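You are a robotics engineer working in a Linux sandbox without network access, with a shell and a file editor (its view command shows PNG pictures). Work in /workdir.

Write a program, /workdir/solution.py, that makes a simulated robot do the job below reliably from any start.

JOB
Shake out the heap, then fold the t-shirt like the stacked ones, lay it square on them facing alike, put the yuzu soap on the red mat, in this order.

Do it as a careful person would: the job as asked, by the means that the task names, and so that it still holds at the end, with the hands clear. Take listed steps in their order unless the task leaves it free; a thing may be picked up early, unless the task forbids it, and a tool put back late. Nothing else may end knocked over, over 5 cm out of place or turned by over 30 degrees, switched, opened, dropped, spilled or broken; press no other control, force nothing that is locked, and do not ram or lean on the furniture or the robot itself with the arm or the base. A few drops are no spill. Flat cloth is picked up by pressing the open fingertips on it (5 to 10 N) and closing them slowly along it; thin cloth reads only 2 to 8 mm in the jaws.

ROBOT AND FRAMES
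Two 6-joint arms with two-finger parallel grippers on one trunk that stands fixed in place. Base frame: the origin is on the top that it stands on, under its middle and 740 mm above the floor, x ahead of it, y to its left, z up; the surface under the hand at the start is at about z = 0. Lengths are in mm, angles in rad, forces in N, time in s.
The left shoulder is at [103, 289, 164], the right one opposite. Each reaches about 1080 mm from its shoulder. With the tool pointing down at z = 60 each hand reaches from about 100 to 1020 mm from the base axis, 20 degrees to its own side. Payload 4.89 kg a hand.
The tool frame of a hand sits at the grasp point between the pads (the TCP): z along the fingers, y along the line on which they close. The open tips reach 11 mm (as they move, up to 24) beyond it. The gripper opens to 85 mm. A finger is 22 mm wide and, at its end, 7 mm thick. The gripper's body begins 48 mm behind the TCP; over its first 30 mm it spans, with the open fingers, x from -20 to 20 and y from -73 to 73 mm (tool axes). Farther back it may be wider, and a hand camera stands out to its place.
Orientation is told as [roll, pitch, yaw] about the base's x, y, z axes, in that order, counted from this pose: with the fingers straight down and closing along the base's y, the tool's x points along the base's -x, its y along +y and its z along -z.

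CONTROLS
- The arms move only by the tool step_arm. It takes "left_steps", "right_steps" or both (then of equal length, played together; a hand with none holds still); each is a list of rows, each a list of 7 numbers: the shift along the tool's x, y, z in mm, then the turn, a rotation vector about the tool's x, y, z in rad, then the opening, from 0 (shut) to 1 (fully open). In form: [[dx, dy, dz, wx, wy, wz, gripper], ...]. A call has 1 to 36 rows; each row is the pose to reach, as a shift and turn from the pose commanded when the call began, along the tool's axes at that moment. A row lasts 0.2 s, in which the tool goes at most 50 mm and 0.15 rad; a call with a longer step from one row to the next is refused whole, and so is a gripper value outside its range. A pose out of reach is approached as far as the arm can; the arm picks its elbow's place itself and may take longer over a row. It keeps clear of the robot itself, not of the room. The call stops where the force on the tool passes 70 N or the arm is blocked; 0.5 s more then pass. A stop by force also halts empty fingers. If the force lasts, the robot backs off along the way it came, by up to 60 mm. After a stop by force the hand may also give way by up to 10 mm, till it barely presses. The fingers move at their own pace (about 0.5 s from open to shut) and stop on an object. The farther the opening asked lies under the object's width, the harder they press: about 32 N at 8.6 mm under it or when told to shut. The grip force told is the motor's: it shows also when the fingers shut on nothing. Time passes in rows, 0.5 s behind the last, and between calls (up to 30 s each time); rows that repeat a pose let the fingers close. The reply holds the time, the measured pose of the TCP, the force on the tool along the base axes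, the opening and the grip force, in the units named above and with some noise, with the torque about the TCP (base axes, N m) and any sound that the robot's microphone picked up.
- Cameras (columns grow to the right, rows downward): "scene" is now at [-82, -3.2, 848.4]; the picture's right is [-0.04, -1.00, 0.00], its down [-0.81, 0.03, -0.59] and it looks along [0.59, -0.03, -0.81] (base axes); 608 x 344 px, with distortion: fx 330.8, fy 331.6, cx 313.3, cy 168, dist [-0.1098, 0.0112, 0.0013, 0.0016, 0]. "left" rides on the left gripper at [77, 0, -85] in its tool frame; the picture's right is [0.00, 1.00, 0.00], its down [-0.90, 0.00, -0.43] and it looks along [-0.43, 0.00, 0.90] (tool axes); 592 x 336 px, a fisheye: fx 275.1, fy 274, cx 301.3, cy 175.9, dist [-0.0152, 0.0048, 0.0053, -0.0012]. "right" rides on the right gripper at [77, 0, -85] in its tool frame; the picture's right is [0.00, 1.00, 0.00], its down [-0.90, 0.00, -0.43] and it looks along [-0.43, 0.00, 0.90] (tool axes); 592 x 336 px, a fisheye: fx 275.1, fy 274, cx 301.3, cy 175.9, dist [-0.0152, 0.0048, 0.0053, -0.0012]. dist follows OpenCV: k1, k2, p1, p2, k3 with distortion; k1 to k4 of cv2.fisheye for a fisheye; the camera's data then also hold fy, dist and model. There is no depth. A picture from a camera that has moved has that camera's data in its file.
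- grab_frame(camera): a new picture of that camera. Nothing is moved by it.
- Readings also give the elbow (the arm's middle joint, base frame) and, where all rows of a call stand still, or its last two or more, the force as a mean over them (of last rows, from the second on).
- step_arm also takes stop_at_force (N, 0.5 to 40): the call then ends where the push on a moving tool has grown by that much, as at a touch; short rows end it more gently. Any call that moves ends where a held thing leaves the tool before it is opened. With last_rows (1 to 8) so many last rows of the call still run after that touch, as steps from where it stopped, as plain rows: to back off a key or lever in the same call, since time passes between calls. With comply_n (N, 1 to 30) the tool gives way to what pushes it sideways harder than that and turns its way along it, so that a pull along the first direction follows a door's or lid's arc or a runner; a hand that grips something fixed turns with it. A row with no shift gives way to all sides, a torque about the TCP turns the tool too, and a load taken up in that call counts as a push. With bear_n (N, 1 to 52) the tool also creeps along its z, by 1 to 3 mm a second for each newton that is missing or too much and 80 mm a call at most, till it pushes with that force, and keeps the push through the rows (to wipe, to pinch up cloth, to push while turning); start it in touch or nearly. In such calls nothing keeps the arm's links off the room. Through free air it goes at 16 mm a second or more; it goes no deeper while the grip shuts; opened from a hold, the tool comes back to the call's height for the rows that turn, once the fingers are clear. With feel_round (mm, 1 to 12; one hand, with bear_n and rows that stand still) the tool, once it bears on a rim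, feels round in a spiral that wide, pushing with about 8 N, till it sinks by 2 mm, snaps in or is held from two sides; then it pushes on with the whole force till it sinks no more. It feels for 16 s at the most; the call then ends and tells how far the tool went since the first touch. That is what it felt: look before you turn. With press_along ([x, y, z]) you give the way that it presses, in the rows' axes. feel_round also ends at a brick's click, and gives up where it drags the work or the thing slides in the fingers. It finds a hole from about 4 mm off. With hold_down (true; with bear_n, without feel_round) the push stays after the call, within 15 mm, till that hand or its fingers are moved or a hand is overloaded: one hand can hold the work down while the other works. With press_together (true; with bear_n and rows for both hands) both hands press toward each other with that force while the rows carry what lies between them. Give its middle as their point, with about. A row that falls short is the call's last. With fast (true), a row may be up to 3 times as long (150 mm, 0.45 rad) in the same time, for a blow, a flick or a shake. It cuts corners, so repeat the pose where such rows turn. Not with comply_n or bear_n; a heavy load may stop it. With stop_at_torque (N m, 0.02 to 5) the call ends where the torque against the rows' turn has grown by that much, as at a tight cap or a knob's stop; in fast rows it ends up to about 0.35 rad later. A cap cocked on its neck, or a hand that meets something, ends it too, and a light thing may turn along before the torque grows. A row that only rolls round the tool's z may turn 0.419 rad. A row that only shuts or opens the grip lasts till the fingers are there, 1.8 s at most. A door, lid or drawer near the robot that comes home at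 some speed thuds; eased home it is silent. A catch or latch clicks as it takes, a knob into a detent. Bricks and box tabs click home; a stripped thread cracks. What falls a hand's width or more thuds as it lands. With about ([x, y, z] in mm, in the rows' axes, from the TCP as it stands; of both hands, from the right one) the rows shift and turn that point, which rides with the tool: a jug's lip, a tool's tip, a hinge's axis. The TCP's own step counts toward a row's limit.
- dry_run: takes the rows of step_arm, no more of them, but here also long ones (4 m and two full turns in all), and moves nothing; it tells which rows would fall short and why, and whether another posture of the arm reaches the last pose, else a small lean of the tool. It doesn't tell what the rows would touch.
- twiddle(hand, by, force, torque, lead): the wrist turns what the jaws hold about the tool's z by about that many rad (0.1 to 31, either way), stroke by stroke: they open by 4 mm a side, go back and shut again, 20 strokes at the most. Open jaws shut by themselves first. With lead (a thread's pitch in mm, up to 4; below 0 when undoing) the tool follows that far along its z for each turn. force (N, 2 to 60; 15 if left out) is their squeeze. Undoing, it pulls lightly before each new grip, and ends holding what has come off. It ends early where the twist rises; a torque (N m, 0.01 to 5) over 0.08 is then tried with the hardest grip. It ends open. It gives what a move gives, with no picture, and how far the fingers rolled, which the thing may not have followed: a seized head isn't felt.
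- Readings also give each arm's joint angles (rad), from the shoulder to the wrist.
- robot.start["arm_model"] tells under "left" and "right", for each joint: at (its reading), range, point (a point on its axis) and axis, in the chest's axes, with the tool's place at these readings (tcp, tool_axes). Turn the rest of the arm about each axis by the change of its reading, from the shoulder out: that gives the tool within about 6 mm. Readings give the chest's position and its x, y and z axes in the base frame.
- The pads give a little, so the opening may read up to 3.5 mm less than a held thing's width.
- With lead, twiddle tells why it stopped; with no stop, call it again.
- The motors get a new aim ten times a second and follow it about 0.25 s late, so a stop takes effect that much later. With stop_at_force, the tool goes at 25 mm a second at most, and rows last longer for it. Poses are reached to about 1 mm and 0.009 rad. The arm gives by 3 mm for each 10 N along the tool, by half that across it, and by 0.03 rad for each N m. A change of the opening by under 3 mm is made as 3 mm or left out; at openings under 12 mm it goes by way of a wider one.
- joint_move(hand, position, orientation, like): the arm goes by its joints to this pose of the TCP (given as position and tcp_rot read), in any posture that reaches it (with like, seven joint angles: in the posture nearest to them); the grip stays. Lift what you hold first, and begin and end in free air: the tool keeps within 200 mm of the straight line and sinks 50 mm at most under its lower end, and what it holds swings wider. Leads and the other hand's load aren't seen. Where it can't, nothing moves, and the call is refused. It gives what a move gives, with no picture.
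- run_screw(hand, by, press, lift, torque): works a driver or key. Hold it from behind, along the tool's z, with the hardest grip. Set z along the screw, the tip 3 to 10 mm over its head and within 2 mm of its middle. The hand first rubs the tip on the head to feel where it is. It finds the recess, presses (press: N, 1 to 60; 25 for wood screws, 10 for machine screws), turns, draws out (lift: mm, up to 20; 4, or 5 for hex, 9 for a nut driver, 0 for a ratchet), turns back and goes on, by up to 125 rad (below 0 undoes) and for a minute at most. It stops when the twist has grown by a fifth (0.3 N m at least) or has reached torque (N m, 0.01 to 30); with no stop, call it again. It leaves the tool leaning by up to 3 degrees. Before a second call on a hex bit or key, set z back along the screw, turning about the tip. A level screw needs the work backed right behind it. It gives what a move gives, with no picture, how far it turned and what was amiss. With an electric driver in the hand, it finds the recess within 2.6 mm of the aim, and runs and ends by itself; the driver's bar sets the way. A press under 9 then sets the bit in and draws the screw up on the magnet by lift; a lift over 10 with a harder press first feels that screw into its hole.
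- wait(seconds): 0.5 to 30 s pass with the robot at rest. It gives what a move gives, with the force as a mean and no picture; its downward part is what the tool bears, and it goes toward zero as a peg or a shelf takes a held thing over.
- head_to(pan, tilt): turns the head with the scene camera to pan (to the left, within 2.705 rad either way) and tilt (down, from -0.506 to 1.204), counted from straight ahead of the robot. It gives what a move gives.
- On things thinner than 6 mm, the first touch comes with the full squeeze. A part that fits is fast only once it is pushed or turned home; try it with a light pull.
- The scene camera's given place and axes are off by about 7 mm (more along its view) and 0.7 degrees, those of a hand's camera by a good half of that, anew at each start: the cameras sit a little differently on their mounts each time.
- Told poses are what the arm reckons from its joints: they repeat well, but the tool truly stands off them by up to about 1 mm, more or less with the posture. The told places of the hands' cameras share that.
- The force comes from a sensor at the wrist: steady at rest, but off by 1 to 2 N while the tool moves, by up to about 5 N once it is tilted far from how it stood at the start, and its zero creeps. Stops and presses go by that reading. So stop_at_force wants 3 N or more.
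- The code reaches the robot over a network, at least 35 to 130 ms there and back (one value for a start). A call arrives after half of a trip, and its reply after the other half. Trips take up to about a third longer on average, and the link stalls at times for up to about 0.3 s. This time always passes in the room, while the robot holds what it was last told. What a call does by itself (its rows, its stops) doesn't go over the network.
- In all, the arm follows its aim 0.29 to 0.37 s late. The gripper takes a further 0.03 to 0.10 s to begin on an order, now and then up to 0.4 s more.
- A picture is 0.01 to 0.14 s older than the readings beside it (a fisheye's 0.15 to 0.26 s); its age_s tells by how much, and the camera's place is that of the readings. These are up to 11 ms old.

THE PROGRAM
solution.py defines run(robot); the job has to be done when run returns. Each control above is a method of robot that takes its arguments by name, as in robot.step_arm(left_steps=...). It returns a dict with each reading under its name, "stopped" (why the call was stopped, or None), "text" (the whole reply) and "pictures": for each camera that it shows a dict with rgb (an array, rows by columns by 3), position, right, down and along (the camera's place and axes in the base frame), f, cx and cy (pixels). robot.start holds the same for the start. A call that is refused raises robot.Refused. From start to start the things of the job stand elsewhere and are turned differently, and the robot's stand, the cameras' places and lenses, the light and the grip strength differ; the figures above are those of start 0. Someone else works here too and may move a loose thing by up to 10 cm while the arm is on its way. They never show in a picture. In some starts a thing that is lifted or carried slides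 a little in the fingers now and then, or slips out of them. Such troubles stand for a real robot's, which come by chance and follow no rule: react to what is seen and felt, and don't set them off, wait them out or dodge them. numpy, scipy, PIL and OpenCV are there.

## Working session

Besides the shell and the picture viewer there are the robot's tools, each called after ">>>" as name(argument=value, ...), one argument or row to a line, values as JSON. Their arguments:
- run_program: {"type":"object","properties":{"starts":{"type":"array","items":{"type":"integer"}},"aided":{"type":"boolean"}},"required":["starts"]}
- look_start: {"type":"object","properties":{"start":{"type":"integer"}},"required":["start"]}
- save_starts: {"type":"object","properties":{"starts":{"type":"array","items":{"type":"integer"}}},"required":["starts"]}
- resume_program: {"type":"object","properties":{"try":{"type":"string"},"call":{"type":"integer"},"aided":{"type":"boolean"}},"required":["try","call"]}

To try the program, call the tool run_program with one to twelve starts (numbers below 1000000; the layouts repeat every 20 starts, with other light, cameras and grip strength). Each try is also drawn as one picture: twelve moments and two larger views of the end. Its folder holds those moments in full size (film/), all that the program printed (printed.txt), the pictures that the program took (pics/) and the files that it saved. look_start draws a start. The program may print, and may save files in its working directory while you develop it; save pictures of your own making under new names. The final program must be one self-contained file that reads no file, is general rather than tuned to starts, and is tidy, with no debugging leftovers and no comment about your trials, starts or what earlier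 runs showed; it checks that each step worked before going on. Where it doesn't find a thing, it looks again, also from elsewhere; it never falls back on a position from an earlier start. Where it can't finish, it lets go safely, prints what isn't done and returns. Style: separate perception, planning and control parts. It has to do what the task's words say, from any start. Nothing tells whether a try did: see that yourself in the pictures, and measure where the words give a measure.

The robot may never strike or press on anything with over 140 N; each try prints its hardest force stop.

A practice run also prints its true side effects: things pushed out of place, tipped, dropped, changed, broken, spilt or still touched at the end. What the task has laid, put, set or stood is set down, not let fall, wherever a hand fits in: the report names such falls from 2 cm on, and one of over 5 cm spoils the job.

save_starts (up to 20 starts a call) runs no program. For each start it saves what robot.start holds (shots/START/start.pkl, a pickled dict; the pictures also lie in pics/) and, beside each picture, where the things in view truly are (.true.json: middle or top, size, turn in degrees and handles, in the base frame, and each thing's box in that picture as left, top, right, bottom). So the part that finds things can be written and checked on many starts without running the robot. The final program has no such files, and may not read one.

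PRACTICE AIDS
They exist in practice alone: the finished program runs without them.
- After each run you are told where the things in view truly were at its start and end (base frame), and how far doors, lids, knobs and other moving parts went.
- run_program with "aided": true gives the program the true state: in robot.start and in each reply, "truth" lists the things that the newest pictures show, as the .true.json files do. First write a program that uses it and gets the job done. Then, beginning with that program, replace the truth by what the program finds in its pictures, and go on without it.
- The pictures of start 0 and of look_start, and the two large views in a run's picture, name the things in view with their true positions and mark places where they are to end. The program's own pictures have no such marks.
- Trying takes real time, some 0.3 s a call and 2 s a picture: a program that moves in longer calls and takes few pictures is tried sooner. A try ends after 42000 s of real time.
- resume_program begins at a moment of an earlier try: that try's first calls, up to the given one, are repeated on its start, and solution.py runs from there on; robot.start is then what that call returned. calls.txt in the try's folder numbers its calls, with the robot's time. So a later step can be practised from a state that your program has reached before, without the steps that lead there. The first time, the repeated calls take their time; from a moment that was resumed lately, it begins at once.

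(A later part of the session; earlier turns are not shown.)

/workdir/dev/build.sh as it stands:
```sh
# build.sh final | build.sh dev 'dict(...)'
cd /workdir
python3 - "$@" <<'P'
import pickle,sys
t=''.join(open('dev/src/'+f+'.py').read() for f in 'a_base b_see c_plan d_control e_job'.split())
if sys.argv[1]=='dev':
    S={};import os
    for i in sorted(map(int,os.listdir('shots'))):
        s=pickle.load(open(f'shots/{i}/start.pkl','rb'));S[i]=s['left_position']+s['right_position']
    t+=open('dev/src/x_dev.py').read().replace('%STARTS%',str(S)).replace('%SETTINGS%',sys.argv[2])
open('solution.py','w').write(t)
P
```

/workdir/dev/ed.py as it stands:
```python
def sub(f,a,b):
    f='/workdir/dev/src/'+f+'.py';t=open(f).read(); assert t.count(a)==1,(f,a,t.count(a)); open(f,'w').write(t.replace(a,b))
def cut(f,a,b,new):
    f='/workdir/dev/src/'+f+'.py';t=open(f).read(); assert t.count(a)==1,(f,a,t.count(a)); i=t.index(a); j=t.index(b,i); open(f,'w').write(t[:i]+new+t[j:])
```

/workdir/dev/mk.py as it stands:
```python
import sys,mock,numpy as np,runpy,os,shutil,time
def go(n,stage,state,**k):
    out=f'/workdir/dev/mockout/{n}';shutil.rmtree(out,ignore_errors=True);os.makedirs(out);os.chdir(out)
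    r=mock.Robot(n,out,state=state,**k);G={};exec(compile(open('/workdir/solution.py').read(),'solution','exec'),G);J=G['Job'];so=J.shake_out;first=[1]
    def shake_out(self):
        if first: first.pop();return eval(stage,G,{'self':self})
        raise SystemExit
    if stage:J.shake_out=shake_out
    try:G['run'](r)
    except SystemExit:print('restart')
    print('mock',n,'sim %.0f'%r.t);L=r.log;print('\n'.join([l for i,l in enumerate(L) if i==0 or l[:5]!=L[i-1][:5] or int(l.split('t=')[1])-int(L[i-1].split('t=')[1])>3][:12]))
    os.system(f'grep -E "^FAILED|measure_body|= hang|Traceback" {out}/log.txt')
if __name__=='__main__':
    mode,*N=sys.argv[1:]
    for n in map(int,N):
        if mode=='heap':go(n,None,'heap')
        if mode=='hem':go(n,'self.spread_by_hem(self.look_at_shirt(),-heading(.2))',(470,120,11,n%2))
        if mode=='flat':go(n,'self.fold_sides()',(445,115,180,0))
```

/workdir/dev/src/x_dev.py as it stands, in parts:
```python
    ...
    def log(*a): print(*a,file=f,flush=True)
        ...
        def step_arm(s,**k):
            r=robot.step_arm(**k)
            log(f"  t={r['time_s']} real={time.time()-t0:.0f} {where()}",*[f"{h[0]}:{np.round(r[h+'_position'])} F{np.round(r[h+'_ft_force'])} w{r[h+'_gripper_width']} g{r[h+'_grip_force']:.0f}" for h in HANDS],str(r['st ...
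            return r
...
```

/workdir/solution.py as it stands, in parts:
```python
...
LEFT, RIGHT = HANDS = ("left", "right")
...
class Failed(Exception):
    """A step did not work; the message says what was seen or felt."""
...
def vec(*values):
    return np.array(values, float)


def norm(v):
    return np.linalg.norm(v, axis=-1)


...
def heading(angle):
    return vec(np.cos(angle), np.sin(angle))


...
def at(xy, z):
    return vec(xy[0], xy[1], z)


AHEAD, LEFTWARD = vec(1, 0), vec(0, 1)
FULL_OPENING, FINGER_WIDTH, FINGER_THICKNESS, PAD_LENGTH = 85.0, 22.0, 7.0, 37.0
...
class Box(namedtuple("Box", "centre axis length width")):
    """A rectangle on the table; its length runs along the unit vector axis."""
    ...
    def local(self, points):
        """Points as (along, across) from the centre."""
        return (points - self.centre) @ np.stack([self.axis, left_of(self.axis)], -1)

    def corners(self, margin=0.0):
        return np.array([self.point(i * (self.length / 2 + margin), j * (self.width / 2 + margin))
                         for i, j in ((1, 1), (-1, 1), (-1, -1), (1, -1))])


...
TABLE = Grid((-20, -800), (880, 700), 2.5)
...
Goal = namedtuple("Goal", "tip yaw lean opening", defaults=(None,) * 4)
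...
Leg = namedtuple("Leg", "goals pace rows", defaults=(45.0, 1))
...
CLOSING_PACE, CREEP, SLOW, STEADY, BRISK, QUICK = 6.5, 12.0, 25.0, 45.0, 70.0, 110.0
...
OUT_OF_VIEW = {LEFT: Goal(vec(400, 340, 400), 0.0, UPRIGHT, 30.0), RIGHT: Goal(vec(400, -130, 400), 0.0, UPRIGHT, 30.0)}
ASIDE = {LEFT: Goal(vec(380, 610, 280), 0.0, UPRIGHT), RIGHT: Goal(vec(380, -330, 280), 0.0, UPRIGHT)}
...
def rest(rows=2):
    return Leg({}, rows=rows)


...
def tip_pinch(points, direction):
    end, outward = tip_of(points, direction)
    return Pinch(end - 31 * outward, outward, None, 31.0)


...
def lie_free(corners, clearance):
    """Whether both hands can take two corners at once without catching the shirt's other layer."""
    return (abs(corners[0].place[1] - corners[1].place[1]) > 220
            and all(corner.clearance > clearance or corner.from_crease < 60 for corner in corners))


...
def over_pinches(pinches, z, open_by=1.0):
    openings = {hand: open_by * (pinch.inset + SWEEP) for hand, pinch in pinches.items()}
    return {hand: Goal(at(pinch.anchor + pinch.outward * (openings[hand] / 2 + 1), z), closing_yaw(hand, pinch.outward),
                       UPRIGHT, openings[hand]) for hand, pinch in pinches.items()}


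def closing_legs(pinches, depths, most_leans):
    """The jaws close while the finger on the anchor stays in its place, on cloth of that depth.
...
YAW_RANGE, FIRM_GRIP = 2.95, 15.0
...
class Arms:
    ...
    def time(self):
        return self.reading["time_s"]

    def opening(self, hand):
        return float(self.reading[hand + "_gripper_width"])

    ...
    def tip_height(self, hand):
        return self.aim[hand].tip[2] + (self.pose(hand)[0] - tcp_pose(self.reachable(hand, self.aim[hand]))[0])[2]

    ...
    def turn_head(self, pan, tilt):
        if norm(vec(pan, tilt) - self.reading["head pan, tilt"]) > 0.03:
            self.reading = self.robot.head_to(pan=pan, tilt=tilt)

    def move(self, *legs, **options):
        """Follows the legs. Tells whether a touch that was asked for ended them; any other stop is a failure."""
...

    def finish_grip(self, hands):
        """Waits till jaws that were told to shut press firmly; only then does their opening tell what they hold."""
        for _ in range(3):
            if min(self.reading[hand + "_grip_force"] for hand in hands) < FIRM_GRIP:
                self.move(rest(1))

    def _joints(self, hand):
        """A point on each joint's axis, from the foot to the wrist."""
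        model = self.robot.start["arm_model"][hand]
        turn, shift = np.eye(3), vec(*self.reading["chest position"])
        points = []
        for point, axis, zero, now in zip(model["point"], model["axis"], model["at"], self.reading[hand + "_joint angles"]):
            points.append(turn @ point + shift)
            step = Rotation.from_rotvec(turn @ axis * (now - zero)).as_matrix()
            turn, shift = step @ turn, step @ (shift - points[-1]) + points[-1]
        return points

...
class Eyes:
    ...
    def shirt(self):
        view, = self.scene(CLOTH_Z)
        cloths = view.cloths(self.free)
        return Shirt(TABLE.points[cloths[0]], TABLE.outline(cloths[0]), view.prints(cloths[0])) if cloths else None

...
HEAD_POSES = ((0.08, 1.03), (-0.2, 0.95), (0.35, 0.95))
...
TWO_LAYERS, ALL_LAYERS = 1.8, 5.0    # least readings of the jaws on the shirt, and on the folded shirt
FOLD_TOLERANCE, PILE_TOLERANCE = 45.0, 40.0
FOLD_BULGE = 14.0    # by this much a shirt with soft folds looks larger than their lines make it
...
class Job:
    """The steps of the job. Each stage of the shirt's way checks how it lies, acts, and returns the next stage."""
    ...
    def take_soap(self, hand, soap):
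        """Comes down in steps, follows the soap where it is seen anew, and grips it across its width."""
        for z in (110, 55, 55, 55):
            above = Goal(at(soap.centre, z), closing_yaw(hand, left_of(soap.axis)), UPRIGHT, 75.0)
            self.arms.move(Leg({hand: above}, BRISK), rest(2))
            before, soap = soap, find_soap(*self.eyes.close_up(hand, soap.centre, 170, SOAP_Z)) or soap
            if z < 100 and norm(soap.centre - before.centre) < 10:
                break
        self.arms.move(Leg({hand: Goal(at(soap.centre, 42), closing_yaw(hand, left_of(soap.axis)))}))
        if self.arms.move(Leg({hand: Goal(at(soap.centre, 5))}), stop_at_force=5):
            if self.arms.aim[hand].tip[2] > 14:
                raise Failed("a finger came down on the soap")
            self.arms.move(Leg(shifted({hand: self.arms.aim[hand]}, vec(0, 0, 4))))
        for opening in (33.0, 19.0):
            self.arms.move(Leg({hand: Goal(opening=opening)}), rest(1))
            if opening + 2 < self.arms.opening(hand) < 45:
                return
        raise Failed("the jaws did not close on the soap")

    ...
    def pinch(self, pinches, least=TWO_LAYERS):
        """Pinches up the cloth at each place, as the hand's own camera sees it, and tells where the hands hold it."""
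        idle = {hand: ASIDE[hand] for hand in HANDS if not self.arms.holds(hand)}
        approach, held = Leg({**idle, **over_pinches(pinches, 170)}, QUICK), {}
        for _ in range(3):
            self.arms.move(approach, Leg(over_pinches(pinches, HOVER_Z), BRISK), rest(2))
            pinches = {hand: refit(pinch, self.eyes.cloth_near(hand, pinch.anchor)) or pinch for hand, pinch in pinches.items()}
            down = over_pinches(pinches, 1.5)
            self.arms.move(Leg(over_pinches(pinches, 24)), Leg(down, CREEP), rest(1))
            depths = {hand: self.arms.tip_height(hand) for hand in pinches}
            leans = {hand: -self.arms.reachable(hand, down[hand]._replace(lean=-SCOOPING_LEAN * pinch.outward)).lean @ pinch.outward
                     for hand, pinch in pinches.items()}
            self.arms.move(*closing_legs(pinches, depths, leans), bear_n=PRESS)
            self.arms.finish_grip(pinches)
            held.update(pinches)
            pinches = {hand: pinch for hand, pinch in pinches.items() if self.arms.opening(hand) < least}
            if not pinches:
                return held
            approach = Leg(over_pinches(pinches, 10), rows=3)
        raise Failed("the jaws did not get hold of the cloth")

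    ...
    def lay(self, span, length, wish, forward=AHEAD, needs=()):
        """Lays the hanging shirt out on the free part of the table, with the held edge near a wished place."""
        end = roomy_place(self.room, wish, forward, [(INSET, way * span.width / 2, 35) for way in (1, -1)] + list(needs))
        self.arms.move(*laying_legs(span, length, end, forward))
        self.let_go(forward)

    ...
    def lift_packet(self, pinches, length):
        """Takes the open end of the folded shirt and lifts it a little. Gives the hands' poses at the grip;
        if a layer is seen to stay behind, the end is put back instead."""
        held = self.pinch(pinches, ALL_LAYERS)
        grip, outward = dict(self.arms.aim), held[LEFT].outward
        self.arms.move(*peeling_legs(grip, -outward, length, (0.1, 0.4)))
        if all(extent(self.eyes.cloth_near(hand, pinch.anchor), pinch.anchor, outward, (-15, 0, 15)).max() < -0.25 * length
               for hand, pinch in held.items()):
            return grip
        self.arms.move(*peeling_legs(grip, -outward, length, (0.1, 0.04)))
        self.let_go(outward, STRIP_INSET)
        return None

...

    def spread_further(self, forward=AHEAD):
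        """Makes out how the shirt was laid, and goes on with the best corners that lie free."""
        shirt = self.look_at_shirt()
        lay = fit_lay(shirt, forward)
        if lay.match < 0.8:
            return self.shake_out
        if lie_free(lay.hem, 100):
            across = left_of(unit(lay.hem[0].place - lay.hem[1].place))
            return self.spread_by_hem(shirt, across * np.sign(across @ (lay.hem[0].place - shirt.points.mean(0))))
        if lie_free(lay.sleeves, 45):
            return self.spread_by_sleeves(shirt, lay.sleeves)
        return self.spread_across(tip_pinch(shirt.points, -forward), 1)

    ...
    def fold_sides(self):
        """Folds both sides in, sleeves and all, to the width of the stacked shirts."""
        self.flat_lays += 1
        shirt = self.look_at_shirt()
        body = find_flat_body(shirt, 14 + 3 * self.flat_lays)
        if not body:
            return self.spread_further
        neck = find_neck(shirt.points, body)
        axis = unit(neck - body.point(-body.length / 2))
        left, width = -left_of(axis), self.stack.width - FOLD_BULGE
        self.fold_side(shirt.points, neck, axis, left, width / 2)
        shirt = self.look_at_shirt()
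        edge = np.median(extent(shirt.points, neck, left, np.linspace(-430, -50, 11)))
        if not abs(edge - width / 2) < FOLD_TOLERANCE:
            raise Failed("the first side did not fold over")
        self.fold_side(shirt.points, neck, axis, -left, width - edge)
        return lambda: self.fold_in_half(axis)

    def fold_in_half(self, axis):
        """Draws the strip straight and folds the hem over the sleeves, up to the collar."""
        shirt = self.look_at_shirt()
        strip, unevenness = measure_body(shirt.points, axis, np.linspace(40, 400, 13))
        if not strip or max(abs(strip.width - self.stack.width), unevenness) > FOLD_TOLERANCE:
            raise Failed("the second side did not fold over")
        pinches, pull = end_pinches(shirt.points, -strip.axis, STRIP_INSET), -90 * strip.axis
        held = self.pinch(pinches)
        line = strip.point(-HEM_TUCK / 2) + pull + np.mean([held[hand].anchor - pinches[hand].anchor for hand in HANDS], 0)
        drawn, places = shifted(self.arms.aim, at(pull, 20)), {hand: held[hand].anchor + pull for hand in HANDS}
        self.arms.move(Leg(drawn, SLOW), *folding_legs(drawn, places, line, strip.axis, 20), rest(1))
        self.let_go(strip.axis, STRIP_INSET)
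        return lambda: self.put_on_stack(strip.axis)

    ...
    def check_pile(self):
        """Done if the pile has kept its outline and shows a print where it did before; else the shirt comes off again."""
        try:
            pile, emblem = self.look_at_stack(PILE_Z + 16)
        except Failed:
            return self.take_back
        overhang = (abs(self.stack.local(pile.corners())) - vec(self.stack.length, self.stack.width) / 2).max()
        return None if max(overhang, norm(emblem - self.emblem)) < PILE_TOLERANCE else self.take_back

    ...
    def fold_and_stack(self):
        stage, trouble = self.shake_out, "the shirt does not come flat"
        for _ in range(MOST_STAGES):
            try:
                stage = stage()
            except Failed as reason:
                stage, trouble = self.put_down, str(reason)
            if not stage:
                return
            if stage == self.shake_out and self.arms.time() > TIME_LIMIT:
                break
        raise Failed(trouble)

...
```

>>> run_program(
  starts=[42,48,57],
  aided=true,
)

```text
start 42: the program ran to its end; ended at 239 s after 133 calls; force stops 0; side effects: none; picture: runs/018_start42/film.png
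truly, at the start (base frame, mm): blue t-shirt middle [440.0, 164.0, 37.0], its own corners (two of the hem, then the upper outer ends) [[442.0, 237.0, 3.0], [462.0, 152.0, 20.0], [340.0, 145.0, 1.0], [516.0, 220.0, 1.0]], the middle of its top edge [395.0, 70.0, 3.0], 16% lying open; yuzu soap middle [656.0, 444.0, 12.0], turned -86.0 degrees; red mat top [416.0, -522.0, 6.0], turned -108.0 degrees; folded blue t-shirt middle [465.0, -348.0, 36.0], turned -107.0 degrees; folded blue t-shirt middle [472.0, -358.0, 15.0], turned -109.0 degrees; black guest tray middle [454.0, -405.0, 10.0], turned -108.0 degrees
truly, at the end (base frame, mm): blue t-shirt middle [440.0, 164.0, 37.0], its own corners (two of the hem, then the upper outer ends) [[442.0, 237.0, 3.0], [462.0, 152.0, 20.0], [340.0, 145.0, 1.0], [516.0, 220.0, 1.0]], the middle of its top edge [395.0, 70.0, 3.0], 16% lying open; yuzu soap middle [656.0, 444.0, 12.0], turned -86.0 degrees; red mat top [416.0, -522.0, 6.0], turned -108.0 degrees; folded blue t-shirt middle [465.0, -348.0, 36.0], turned -107.0 degrees; folded blue t-shirt middle [472.0, -358.0, 15.0], turned -109.0 degrees; black guest tray middle [454.0, -405.0, 10.0], turned -108.0 degrees
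A 0.0/23/F6/t2.5>0.0/23 0.0/24/F7/t2.5>0.0/24 0.0/25/F6/t2.5>0.0/24 0.0/24/F6/t2.5>0.0/23 0.0/24/F6/t2.6>0.0/24 0.0/24/F5/t2.5>0.0/24 0.0/24/F5/t2.5>0.0/24 0.0/23/F5/t2.6>0.0/24 0.0/24/F6/t2.6>0.0/24 0.0/23/F6/t2.6>0.0/23
B 0.0/25/F6/t2.4>0.0/24 0.0/24/F6/t2.4>0.0/25 0.0/24/F5/t2.3>0.0/24 0.0/24/F5/t2.3>0.0/24 0.0/24/F5/t2.3>0.0/24 0.0/24/F5/t2.3>0.0/24 0.0/24/F5/t3.0>0.0/24 0.0/24/F6/t2.4>0.0/24 0.0/24/F6/t2.4>0.0/24 0.0/24/F6/t2.4>0.0/24
C 0.0/22/F7/t3.9>0.0/22 0.0/24/F6/t3.5>0.0/24 0.0/24/F6/t3.9>0.0/24 0.0/24/F6/t3.6>0.0/24 0.0/24/F7/t3.3>0.0/24 0.0/24/F6/t3.9>0.0/24 0.0/22/F5/t3.3>0.0/21 0.0/24/F5/t4.0>0.0/24 0.0/24/F7/t3.5>0.0/24 0.0/25/F5/t3.4>0.0/24
D 0.0/25/F7/t2.5>0.0/24 0.0/21/F8/t2.6>0.0/21 0.0/24/F5/t2.4>0.0/24 0.0/22/F5/t2.4>0.0/22 0.0/24/F7/t2.4>0.0/24 0.0/24/F9/t2.7>0.0/24 0.0/24/F5/t2.5>0.0/25 0.0/23/F6/t2.5>0.0/23 0.0/23/F5/t2.5>0.0/24 0.0/24/F6/t2.5>0.0/24

start 48: the program crashed; ended at 42 s after 22 calls; force stops 0; side effects: none; picture: runs/018_start48/film.png
truly, at the start (base frame, mm): blue t-shirt middle [399.0, 155.0, 37.0], its own corners (two of the hem, then the upper outer ends) [[397.0, 82.0, 3.0], [377.0, 166.0, 20.0], [499.0, 174.0, 1.0], [324.0, 98.0, 1.0]], the middle of its top edge [444.0, 249.0, 3.0], 17% lying open; yuzu soap middle [619.0, 490.0, 12.0], turned -106.0 degrees; red mat top [544.0, -523.0, 6.0], turned -65.0 degrees; folded blue t-shirt middle [460.0, -364.0, 36.0], turned -63.0 degrees
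truly, at the end (base frame, mm): blue t-shirt middle [399.0, 155.0, 37.0], its own corners (two of the hem, then the upper outer ends) [[397.0, 82.0, 3.0], [377.0, 166.0, 20.0], [499.0, 174.0, 1.0], [324.0, 98.0, 1.0]], the middle of its top edge [444.0, 249.0, 3.0], 17% lying open; yuzu soap middle [619.0, 490.0, 12.0], turned -106.0 degrees; folded blue t-shirt middle [460.0, -364.0, 36.0], turned -63.0 degrees; folded blue t-shirt middle [473.0, -365.0, 15.0], turned -66.0 degrees; black guest tray middle [491.0, -412.0, 10.0], turned -65.0 degrees
Traceback (most recent call last):
  File "solution.py", line 1241, in run
    if mode=='A': A.move(*legs,bear_n=7)
                  ~~~~~~^^^^^^^^^^^^^^^^
  File "solution.py", line 735, in move
    raise Failed(stopped or "a hand did not get where it was sent")
<run_path>.Failed: stopped in row 6 (right hand): the held thing left the tool; the commanded pose is now the measured one

start 57: the program crashed; ended at 66 s after 34 calls; force stops 0; side effects: none; picture: runs/018_start57/film.png
truly, at the start (base frame, mm): blue t-shirt middle [428.0, 148.0, 37.0], its own corners (two of the hem, then the upper outer ends) [[426.0, 74.0, 3.0], [406.0, 159.0, 20.0], [528.0, 166.0, 1.0], [353.0, 91.0, 1.0]], the middle of its top edge [473.0, 242.0, 3.0], 17% lying open; yuzu soap middle [687.0, 465.0, 12.0], turned -124.0 degrees; red mat top [525.0, -473.0, 6.0], turned -71.0 degrees
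truly, at the end (base frame, mm): blue t-shirt middle [428.0, 148.0, 37.0], its own corners (two of the hem, then the upper outer ends) [[426.0, 74.0, 3.0], [406.0, 159.0, 20.0], [528.0, 166.0, 1.0], [353.0, 91.0, 1.0]], the middle of its top edge [473.0, 242.0, 3.0], 17% lying open; yuzu soap middle [687.0, 465.0, 12.0], turned -124.0 degrees; folded blue t-shirt middle [461.0, -304.0, 36.0], turned -70.0 degrees; folded blue t-shirt middle [475.0, -302.0, 15.0], turned -73.0 degrees; black guest tray middle [486.0, -356.0, 10.0], turned -71.0 degrees
A 0.0/22/F5/t2.5>0.0/22 0.0/20/F4/t2.5>0.0/20 0.0/18/F8/t2.5>0.0/18 0.0/22/F6/t2.5>0.0/22 0.0/22/F5/t3.2>0.0/21 0.0/12/F6/t2.6>0.0/12 0.0/22/F5/t2.6>0.0/22 0.0/19/F6/t2.6>0.0/20 0.0/21/F7/t2.6>0.0/22 0.0/21/F5/t2.6>0.0/21
Traceback (most recent call last):
  File "solution.py", line 1242, in run
    if mode=='B': A.move(*legs[:-2],legs[-1],bear_n=7)
                  ~~~~~~^^^^^^^^^^^^^^^^^^^^^^^^^^^^^^
  File "solution.py", line 735, in move
    raise Failed(stopped or "a hand did not get where it was sent")
<run_path>.Failed: stopped in row 8 (right hand): the held thing left the tool; the commanded pose is now the measured one
```

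```bash
cd /workdir/dev; grep -B6 -A4 "held thing" ../runs/017_start56/log.txt | cut -c1-260 | head -40; grep -B4 -A3 "held thing" ../runs/013_start33/log.txt | cut -c1-260 | head -30; cat > griptest.py <<'E'


def run(robot):
    J=Job(robot); A=J.arms
    A.move(Leg(OUT_OF_VIEW,QUICK),rest(1)); A.turn_head(*HEAD_POSES[0])
    J.eyes.free=(TABLE.points[...,1]>-60)&(TABLE.points[...,1]<400)&(TABLE.points[...,0]<680)&(TABLE.points[...,0]>200)
    sh=J.eyes.shirt(); k=int(abs(robot.start['left_position'][0])*10)%4
    A.move(Leg(ASIDE,QUICK))
    st=lambda:f"{A.opening(RIGHT)}/{A.reading['right_grip_force']:.0f}"
    def rows(*ws):
        A.reading=robot.step_arm(right_steps=[[0]*6+[w/85] for w in ws]); return st()+(' STOP' if A.reading['stopped'] else '')
    for i in range(8):
        pin={RIGHT:tip_pinch(sh.points,heading(i*np.pi/4))}
        try:
            A.move(Leg(over_pinches(pin,70),QUICK),Leg(over_pinches(pin,24)),Leg(over_pinches(pin,1.5),CREEP),rest(1))
            A.move(*closing_legs(pin,{RIGHT:A.tip_height(RIGHT)},{RIGHT:.3}),bear_n=7)
            out=[st()]; t=A.time()
            if A.reading['right_grip_force']<15:
                k=(k+1)%4; out.append('mode%d'%k)
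                for _ in range(3):
                    w=A.opening(RIGHT)
                    out.append(rows([max(w-1.5,3.2),w+1,w+3.5,13][k],0))
                    if A.reading['right_grip_force']>15: break
            print(*out,f't{A.time()-t:.1f}',end=' | ')
        except Failed as e: print('FAIL',str(e)[:60],st(),end=' | ')
        A.move(Leg({RIGHT:Goal(opening=40.)}),Leg(over_pinches(pin,70)))
E
sh build.sh final; cat griptest.py >> ../solution.py
```

```text
  t=146.0 real=1761 spread_further.spread_by_hem.pinch l:[333. 289.  26.] F[-1.  0.  4.] w5.2 g5 r:[342. -26.  25.] F[-2.  1.  4.] w2.4 g36 
  t=146.9 real=1776 spread_further.spread_by_hem.pinch l:[333. 289.  26.] F[-0.  0.  4.] w5.2 g5 r:[342. -26.  25.] F[-2.  1.  4.] w2.4 g36 
  t=147.9 real=1793 spread_further.spread_by_hem.pinch l:[333. 289.  26.] F[-0. -1.  6.] w5.2 g4 r:[342. -26.  25.] F[-2.  1.  5.] w2.4 g36 
PIC d026_spread_further.spread_by_hem+held_left
PIC d027_spread_further.spread_by_hem+held_right
  t=151.5 real=1854 spread_further.spread_by_hem.hang l:[428. 262. 512.] F[ 0.  0. -1.] w5.2 g5 r:[431. -41. 512.] F[-0.  0. -1.] w2.4 g36 
  t=153.3 real=1883 spread_further.spread_by_hem.hang l:[429. 293. 513.] F[ 0.  0. -1.] w0.0 g29 r:[431. -74. 513.] F[ 0.  0. -1.] w2.4 g36 stopped in row 1 (left hand): the held thing left the tool; the commanded pose is now the measured one
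FAILED spread_further.spread_by_hem.hang stopped in row 1 (left hand): the held thing left the tool; the commanded pose is now the measured one
  t=154.3 real=1896 put_down l:[429. 294. 513.] F[ 0.  0. -0.] w0.0 g29 r:[431. -74. 512.] F[ 0.  0. -1.] w2.4 g36 
  t=156.7 real=1928 put_down l:[380. 611. 301.] F[ 0. -1. -0.] w40.4 g0 r:[431. -73. 512.] F[ 0.  0. -1.] w2.4 g36 
  t=159.1 real=1956 put_down l:[380. 610. 302.] F[ 1. -0.  0.] w40.4 g0 r:[457. 146. 588.] F[-1.  0. -0.] w2.4 g36 
  t=161.4 real=1994 put_down l:[380. 610. 302.] F[ 0. -1. -0.] w40.4 g0 r:[470. 150.  64.] F[-0.  0.  1.] w2.4 g35 
  t=140.0 real=1884 spread_further.spread_by_hem.pinch l:[334. 308.  26.] F[-4. -0. 13.] w6.7 r:[331. -11.  26.] F[-1. -0.  3.] w2.8 
PIC d029_spread_further.spread_by_hem+held_left
PIC d030_spread_further.spread_by_hem+held_right
  t=142.6 real=1928 spread_further.spread_by_hem.hang l:[432. 265. 511.] F[ 0. -0. -1.] w7.3 r:[430. -43. 511.] F[ 0.  0. -1.] w2.8 
  t=144.6 real=1958 spread_further.spread_by_hem.hang l:[430. 299. 513.] F[ 0. -1. -1.] w0.0 r:[430. -80. 513.] F[ 0. -0. -1.] w2.8 stopped in row 1 (left hand): the held thing left the tool; the commanded pose is now the measured one
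FAILED spread_further.spread_by_hem.hang stopped in row 1 (left hand): the held thing left the tool; the commanded pose is now the measured one
  t=145.5 real=1972 put_down l:[430. 299. 513.] F[-0. -2.  0.] w0.0 r:[430. -80. 513.] F[ 0.  0. -0.] w2.8 
  t=147.7 real=2003 put_down l:[380. 610. 302.] F[ 1. -1.  0.] w40.0 r:[430. -79. 513.] F[ 0.  1. -0.] w2.8 
  t=150.0 real=2033 put_down l:[380. 610. 302.] F[ 1. -1.  0.] w40.0 r:[457. 147. 587.] F[-0. -1. -1.] w2.5 
  t=152.3 real=2076 put_down l:[380. 610. 302.] F[ 1. -1.  0.] w40.0 r:[469. 150.  65.] F[0. 0. 3.] w2.5 
  t=153.5 real=2117 put_down l:[380. 610. 302.] F[ 2. -1.  0.] w40.0 r:[469. 151.  68.] F[-0.  0.  1.] w39.5 
  t=154.8 real=2146 put_down l:[380. 610. 302.] F[ 1. -2. -0.] w40.0 r:[469. 150. 222.] F[ 0.  0. -0.] w39.5 
PIC d031_+put_scene 0.14 [[555.0, 190.0, 2.0], [459.0, 168.0, 73.0], [444.0, 58.0, 1.0], [509.0, 200.0, 1.0]] [460.0, 156.0, 2.0]
FAILED  stopped in row 1 (left hand): the held thing left the tool; the commanded pose is now the measured one
  t=156.4 real=2162 withdraw l:[380. 610. 298.] F[ 0. -2. -0.] w59.9 r:[470. 151. 278.] F[ 0.  0. -0.] w59.6 
PIC d032_+end_scene 0.14 [[555.0, 190.0, 2.0], [459.0, 169.0, 73.0], [444.0, 58.0, 1.0], [509.0, 200.0, 1.0]] [460.0, 156.0, 2.0]
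PIC d033_+end_right
```

>>> run_program(
  starts=[42,44,45,48,50,51,54,57],
  aided=true,
)

```text
start 42: the program ran to its end; ended at 66 s after 31 calls; force stops 0; side effects: none; picture: runs/019_start42/film.png
truly, at the start (base frame, mm): blue t-shirt middle [440.0, 164.0, 37.0], its own corners (two of the hem, then the upper outer ends) [[442.0, 237.0, 3.0], [462.0, 152.0, 20.0], [340.0, 145.0, 1.0], [516.0, 220.0, 1.0]], the middle of its top edge [395.0, 70.0, 3.0], 16% lying open; yuzu soap middle [656.0, 444.0, 12.0], turned -86.0 degrees; red mat top [416.0, -522.0, 6.0], turned -108.0 degrees; folded blue t-shirt middle [465.0, -348.0, 36.0], turned -107.0 degrees; folded blue t-shirt middle [472.0, -358.0, 15.0], turned -109.0 degrees; black guest tray middle [454.0, -405.0, 10.0], turned -108.0 degrees
truly, at the end (base frame, mm): blue t-shirt middle [451.0, 161.0, 22.0], its own corners (two of the hem, then the upper outer ends) [[434.0, 257.0, 2.0], [482.0, 158.0, 11.0], [362.0, 159.0, 1.0], [522.0, 242.0, 1.0]], the middle of its top edge [463.0, 42.0, 9.0], 19% lying open; yuzu soap middle [656.0, 444.0, 12.0], turned -86.0 degrees; red mat top [416.0, -522.0, 6.0], turned -108.0 degrees
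0.0/16 t0.0 | 4.8/3 mode2 3.2/28 t1.3 | 1.6/30 t0.0 | 7.2/28 t0.0 | 33.5/16 t0.0 | 11.2/30 t0.0 | 28.1/19 t0.0 | 8.0/24 t0.0 |

start 44: the program ran to its end; ended at 61 s after 30 calls; force stops 0; side effects: none; picture: runs/019_start44/film.png
truly, at the start (base frame, mm): blue t-shirt middle [479.0, 107.0, 37.0], its own corners (two of the hem, then the upper outer ends) [[490.0, 180.0, 3.0], [499.0, 93.0, 20.0], [377.0, 102.0, 1.0], [561.0, 154.0, 1.0]], the middle of its top edge [423.0, 20.0, 3.0], 16% lying open; yuzu soap middle [659.0, 296.0, 12.0], turned -72.0 degrees; red mat top [426.0, -498.0, 6.0], turned -112.0 degrees; folded blue t-shirt middle [486.0, -328.0, 36.0], turned -110.0 degrees; folded blue t-shirt middle [492.0, -342.0, 15.0], turned -113.0 degrees; black guest tray middle [471.0, -384.0, 10.0], turned -112.0 degrees
truly, at the end (base frame, mm): blue t-shirt middle [478.0, 103.0, 21.0], its own corners (two of the hem, then the upper outer ends) [[464.0, 199.0, 6.0], [514.0, 109.0, 14.0], [393.0, 95.0, 1.0], [552.0, 184.0, 1.0]], the middle of its top edge [476.0, -6.0, 4.0], 19% lying open; yuzu soap middle [659.0, 296.0, 12.0], turned -72.0 degrees; red mat top [426.0, -498.0, 6.0], turned -112.0 degrees
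0.0/20 t0.0 | 2.4/28 t0.0 | 0.0/16 t0.0 | 28.8/16 t0.0 | 10.4/21 t0.0 | 30.8/17 t0.0 | 9.6/28 t0.0 | 2.8/25 t0.0 |

start 45: the program ran to its end; ended at 64 s after 30 calls; force stops 0; side effects: none; picture: runs/019_start45/film.png
truly, at the start (base frame, mm): blue t-shirt middle [466.0, 144.0, 37.0], its own corners (two of the hem, then the upper outer ends) [[472.0, 217.0, 3.0], [487.0, 131.0, 20.0], [365.0, 131.0, 1.0], [544.0, 197.0, 1.0]], the middle of its top edge [416.0, 53.0, 3.0], 16% lying open; yuzu soap middle [606.0, 447.0, 12.0], turned -102.0 degrees; red mat top [507.0, -486.0, 6.0], turned -76.0 degrees; folded blue t-shirt middle [457.0, -312.0, 36.0], turned -75.0 degrees; folded blue t-shirt middle [471.0, -311.0, 15.0], turned -78.0 degrees; black guest tray middle [478.0, -366.0, 10.0], turned -76.0 degrees
truly, at the end (base frame, mm): blue t-shirt middle [474.0, 154.0, 21.0], its own corners (two of the hem, then the upper outer ends) [[438.0, 254.0, 2.0], [491.0, 171.0, 2.0], [386.0, 133.0, 1.0], [545.0, 234.0, 4.0]], the middle of its top edge [505.0, 38.0, 14.0], 20% lying open; yuzu soap middle [606.0, 447.0, 12.0], turned -102.0 degrees
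2.0/28 t0.0 | 3.1/28 t0.0 | 2.8/28 t0.0 | 30.0/17 t0.0 | 31.6/16 t0.0 | 29.7/16 t0.0 | 29.1/17 t0.0 | 9.2/26 t0.0 |

start 48: the program ran to its end; ended at 100 s after 39 calls; force stops 0; side effects: none; picture: runs/019_start48/film.png
truly, at the start (base frame, mm): blue t-shirt middle [399.0, 155.0, 37.0], its own corners (two of the hem, then the upper outer ends) [[397.0, 82.0, 3.0], [377.0, 166.0, 20.0], [499.0, 174.0, 1.0], [324.0, 98.0, 1.0]], the middle of its top edge [444.0, 249.0, 3.0], 17% lying open; yuzu soap middle [619.0, 490.0, 12.0], turned -106.0 degrees; red mat top [544.0, -523.0, 6.0], turned -65.0 degrees; folded blue t-shirt middle [460.0, -364.0, 36.0], turned -63.0 degrees
truly, at the end (base frame, mm): blue t-shirt middle [409.0, 176.0, 22.0], its own corners (two of the hem, then the upper outer ends) [[405.0, 81.0, 2.0], [398.0, 177.0, 8.0], [520.0, 198.0, 1.0], [328.0, 117.0, 1.0]], the middle of its top edge [440.0, 280.0, 7.0], 19% lying open; yuzu soap middle [619.0, 490.0, 12.0], turned -106.0 degrees
2.7/24 t0.0 | 5.1/4 mode2 3.7/22 t2.1 | 7.5/11 mode3 7.1/11 7.1/10 6.8/13 t14.8 | 6.1/13 mode0 4.8/24 t2.6 | 4.1/8 mode1 3.7/24 t2.5 | 5.1/3 mode2 3.1/24 t2.2 | 4.1/24 t0.0 | 27.2/12 mode3 24.8/13 4.4/24 t13.3 |

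start 50: the program ran to its end; ended at 88 s after 36 calls; force stops 0; side effects: none; picture: runs/019_start50/film.png
truly, at the start (base frame, mm): blue t-shirt middle [468.0, 129.0, 37.0], its own corners (two of the hem, then the upper outer ends) [[476.0, 202.0, 3.0], [490.0, 116.0, 20.0], [367.0, 118.0, 1.0], [548.0, 180.0, 1.0]], the middle of its top edge [417.0, 39.0, 3.0], 16% lying open; yuzu soap middle [609.0, 393.0, 12.0], turned -85.0 degrees; red mat top [492.0, -516.0, 6.0], turned -97.0 degrees; folded blue t-shirt middle [507.0, -336.0, 36.0], turned -96.0 degrees; folded blue t-shirt middle [516.0, -348.0, 15.0], turned -98.0 degrees
truly, at the end (base frame, mm): blue t-shirt middle [463.0, 174.0, 21.0], its own corners (two of the hem, then the upper outer ends) [[434.0, 278.0, 2.0], [492.0, 193.0, 11.0], [383.0, 159.0, 1.0], [529.0, 264.0, 1.0]], the middle of its top edge [464.0, 78.0, 5.0], 19% lying open; yuzu soap middle [609.0, 393.0, 12.0], turned -85.0 degrees
1.9/35 t0.0 | 6.8/9 mode3 5.7/23 t2.6 | 5.3/4 mode0 5.3/4 5.3/3 5.3/4 t18.7 | 8.0/24 t0.0 | 30.8/20 t0.0 | 28.1/25 t0.0 | 2.3/4 mode1 1.9/35 t2.2 | 4.2/7 mode2 2.7/24 t2.7 |

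start 51: the program ran to its end; ended at 143 s after 45 calls; force stops 0; side effects: none; picture: runs/019_start51/film.png
truly, at the start (base frame, mm): blue t-shirt middle [384.0, 138.0, 35.0], its own corners (two of the hem, then the upper outer ends) [[326.0, 109.0, 1.0], [373.0, 160.0, 1.0], [490.0, 136.0, 2.0], [411.0, 101.0, 1.0]], the middle of its top edge [401.0, 118.0, 77.0], 17% lying open; yuzu soap middle [511.0, 541.0, 12.0], turned -98.0 degrees; red mat top [477.0, -473.0, 6.0], turned -89.0 degrees; folded blue t-shirt middle [467.0, -293.0, 36.0], turned -88.0 degrees; folded blue t-shirt middle [477.0, -303.0, 15.0], turned -91.0 degrees; black guest tray middle [475.0, -350.0, 10.0], turned -89.0 degrees
truly, at the end (base frame, mm): blue t-shirt middle [394.0, 142.0, 19.0], its own corners (two of the hem, then the upper outer ends) [[303.0, 143.0, 2.0], [388.0, 197.0, 2.0], [532.0, 104.0, 1.0], [434.0, 128.0, 1.0]], the middle of its top edge [415.0, 96.0, 28.0], 23% lying open; yuzu soap middle [511.0, 541.0, 12.0], turned -98.0 degrees; folded blue t-shirt middle [467.0, -293.0, 36.0], turned -88.0 degrees; folded blue t-shirt middle [477.0, -303.0, 15.0], turned -91.0 degrees; black guest tray middle [475.0, -350.0, 10.0], turned -89.0 degrees
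6.8/5 mode3 6.0/7 4.4/20 t8.7 | 6.0/3 mode0 5.6/3 5.6/2 5.6/3 t18.8 | 6.0/2 mode1 4.0/6 3.6/20 t8.2 | 10.0/19 t0.0 | 38.8/8 mode2 28.0/13 13.2/20 t10.9 | 8.4/12 mode3 8.0/14 8.0/14 7.2/20 t5.6 | 10.0/16 t0.0 | 42.0/5 mode0 32.8/8 30.4/8 28.0/10 t24.7 |

start 54: the program ran to its end; ended at 78 s after 34 calls; force stops 0; side effects: none; picture: runs/019_start54/film.png
truly, at the start (base frame, mm): blue t-shirt middle [446.0, 82.0, 35.0], its own corners (two of the hem, then the upper outer ends) [[508.0, 100.0, 1.0], [452.0, 59.0, 1.0], [343.0, 106.0, 2.0], [426.0, 124.0, 1.0]], the middle of its top edge [433.0, 105.0, 77.0], 17% lying open; yuzu soap middle [564.0, 404.0, 12.0], turned -82.0 degrees; red mat top [314.0, -619.0, 6.0], turned -115.0 degrees
truly, at the end (base frame, mm): blue t-shirt middle [456.0, 86.0, 26.0], its own corners (two of the hem, then the upper outer ends) [[499.0, 124.0, 1.0], [468.0, 63.0, 2.0], [365.0, 58.0, 2.0], [422.0, 104.0, 1.0]], the middle of its top edge [397.0, 102.0, 16.0], 18% lying open; yuzu soap middle [564.0, 404.0, 12.0], turned -82.0 degrees; red mat top [314.0, -619.0, 6.0], turned -115.0 degrees
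0.0/19 t0.0 | 0.0/17 t0.0 | 2.3/24 t0.0 | 2.3/10 mode2 1.9/24 t2.2 | 1.9/24 t0.0 | 6.1/19 t0.0 | 7.6/22 t0.0 | 6.1/14 mode3 6.1/14 6.8/7 6.5/10 t14.8 |

start 57: the program ran to its end; ended at 89 s after 36 calls; force stops 0; side effects: none; picture: runs/019_start57/film.png
truly, at the start (base frame, mm): blue t-shirt middle [428.0, 148.0, 37.0], its own corners (two of the hem, then the upper outer ends) [[426.0, 74.0, 3.0], [406.0, 159.0, 20.0], [528.0, 166.0, 1.0], [353.0, 91.0, 1.0]], the middle of its top edge [473.0, 242.0, 3.0], 17% lying open; yuzu soap middle [687.0, 465.0, 12.0], turned -124.0 degrees; red mat top [525.0, -473.0, 6.0], turned -71.0 degrees
truly, at the end (base frame, mm): blue t-shirt middle [446.0, 168.0, 23.0], its own corners (two of the hem, then the upper outer ends) [[449.0, 67.0, 2.0], [416.0, 176.0, 12.0], [543.0, 180.0, 1.0], [374.0, 93.0, 1.0]], the middle of its top edge [467.0, 273.0, 4.0], 19% lying open; yuzu soap middle [687.0, 465.0, 12.0], turned -124.0 degrees; folded blue t-shirt middle [461.0, -304.0, 36.0], turned -70.0 degrees; folded blue t-shirt middle [475.0, -302.0, 15.0], turned -73.0 degrees
2.8/24 t0.0 | 0.0/8 mode3 0.7/0 0.0/21 t8.7 | 8.0/7 mode0 5.9/17 t2.0 | 2.8/27 t0.0 | 4.9/26 t0.0 | 3.8/27 t0.0 | 8.4/9 mode1 6.6/8 5.9/12 4.9/27 t14.9 | 10.8/27 t0.0 |
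```

```bash
cd /workdir/dev; python3 - <<'E'
from ed import *
cut('d_control','    def finish_grip','    def _joints','''    def tighten(self, hands):
        """Jaws that have stopped on bunched cloth hold it softly; eased and shut again, they press in full."""
        for _ in range(3):
            steps = {hand + "_steps": [[0.0] * 6 + [opening / FULL_OPENING] for opening in (self.opening(hand) + 3.5, 0.0)]
                     for hand in hands if self.reading[hand + "_grip_force"] < FIRM_GRIP}
            if steps:
                self.reading = self.robot.step_arm(**steps)

''')
sub('e_job','self.arms.finish_grip(pinches)','self.arms.tighten(pinches)')
cut('e_job','        if self.arms.move(Leg({hand: Goal(at(soap.centre, 5))}), stop_at_force=5):','            if opening + 2 <','''        if self.arms.move(Leg({hand: Goal(at(soap.centre, 14))}), stop_at_force=5):
            raise Failed("a finger came down on the soap")
        for opening in (33.0, 19.0):    # the fingers lengthen as they close
            self.arms.move(Leg({hand: Goal(at(soap.centre, 5), opening=opening)}), rest(1))
''')
sub('e_job','def spread_further(self, forward=AHEAD):','def spread_further(self, forward=AHEAD, hem_tried=False):')
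sub('e_job','        if lie_free(lay.hem, 100):','        if lie_free(lay.hem, 100) and not hem_tried:')
sub('e_job','''        if not body:
            return self.spread_further
''','''        if not body:
            return lambda: self.spread_further(hem_tried=True)
''')
sub('e_job','if stage == self.shake_out and','if stage in (self.shake_out, self.take_back) and')
E
sh build.sh final; cd /workdir; python3 - <<'E'
import glob,re,numpy as np
from solution import *
for d in sorted(glob.glob('runs/017_*')):
    L=[l for l in open(d+'/log.txt') if l.startswith('= find_stack')]
    if len(L)<4: continue
    def P(l):
        v=[float(x) for x in re.findall(r'-?\d+\.?\d*',l)]; return Box(vec(*v[:2]),vec(*v[2:4]),v[4],v[5]),vec(*v[6:8])
    (s,e),(p,f)=P(L[-2]),P(L[-1])
    c=s.local(p.corners()); h=vec(s.length,s.width)/2
    print(d[-2:],round(s.length),round(s.width),round(p.length),round(p.width),'over',(c.max(0)-h).round(),(-c.min(0)-h).round(),'emblem',(s.local(f)-s.local(e)).round(), s.local(e).round())
E
```

```text
40 239 218 239 212 over [ 2. -4.] [-3. -3.] emblem [  2. -10.] [-33.   9.]
42 239 216 242 215 over [ 8. -4.] [-1.  8.] emblem [ 13. -18.] [-33.   9.]
44 240 217 238 221 over [ 2. -1.] [ 4. 13.] emblem [  6. -11.] [-33.   8.]
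45 239 217 237 214 over [-3. -3.] [5. 5.] emblem [ -4. -10.] [-33.   9.]
50 238 216 240 218 over [6. 3.] [-1.  2.] emblem [ 14. -13.] [-34.   8.]
53 238 216 234 212 over [-2.  0.] [10.  9.] emblem [ -4. -12.] [-33.   9.]
54 239 217 243 218 over [11. 10.] [3. 3.] emblem [3. 2.] [-34.   9.]
57 239 218 244 218 over [-2.  0.] [10.  3.] emblem [-10.  -7.] [-33.   9.]
59 240 218 242 210 over [-3. -7.] [7. 0.] emblem [ -5. -10.] [-33.   8.]
```

```bash
cd /workdir/dev; python3 - <<'E'
from ed import *
sub('e_job','FOLD_TOLERANCE, PILE_TOLERANCE = 45.0, 40.0','FOLD_TOLERANCE, PILE_TOLERANCE, PRINT_TOLERANCE = 25.0, 23.0, 40.0')
sub('e_job','max(abs(strip.width - self.stack.width), unevenness)','max(abs(strip.width + FOLD_BULGE - self.stack.width), unevenness)')
sub('e_job','return None if max(overhang, norm(emblem - self.emblem)) < PILE_TOLERANCE else','return None if overhang < PILE_TOLERANCE and norm(emblem - self.emblem) < PRINT_TOLERANCE else')
E
sh build.sh dev 'dict(FOLD_TOLERANCE=100,PILE_TOLERANCE=100,PRINT_TOLERANCE=100)'; sed -i 's/< -0.25 \* length/< 1e9/' ../solution.py; timeout 500 python3 mk.py flat 1 2>&1 | tail -5 | cut -c1-300; sh build.sh dev 'dict(TIME_LIMIT=500)'
```

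```text
= measure_body (([446.62 115.14] [-1.   -0.01] 466.20 350.03) 4.98)
= measure_body (([446.02 103.89] [-1.   -0.02] 463.12 185.06) 45.04)
= measure_body (([393.81 106.57] [-1.    0.01] 252.70 200.03) 32.48)
mock 1 sim 118
```

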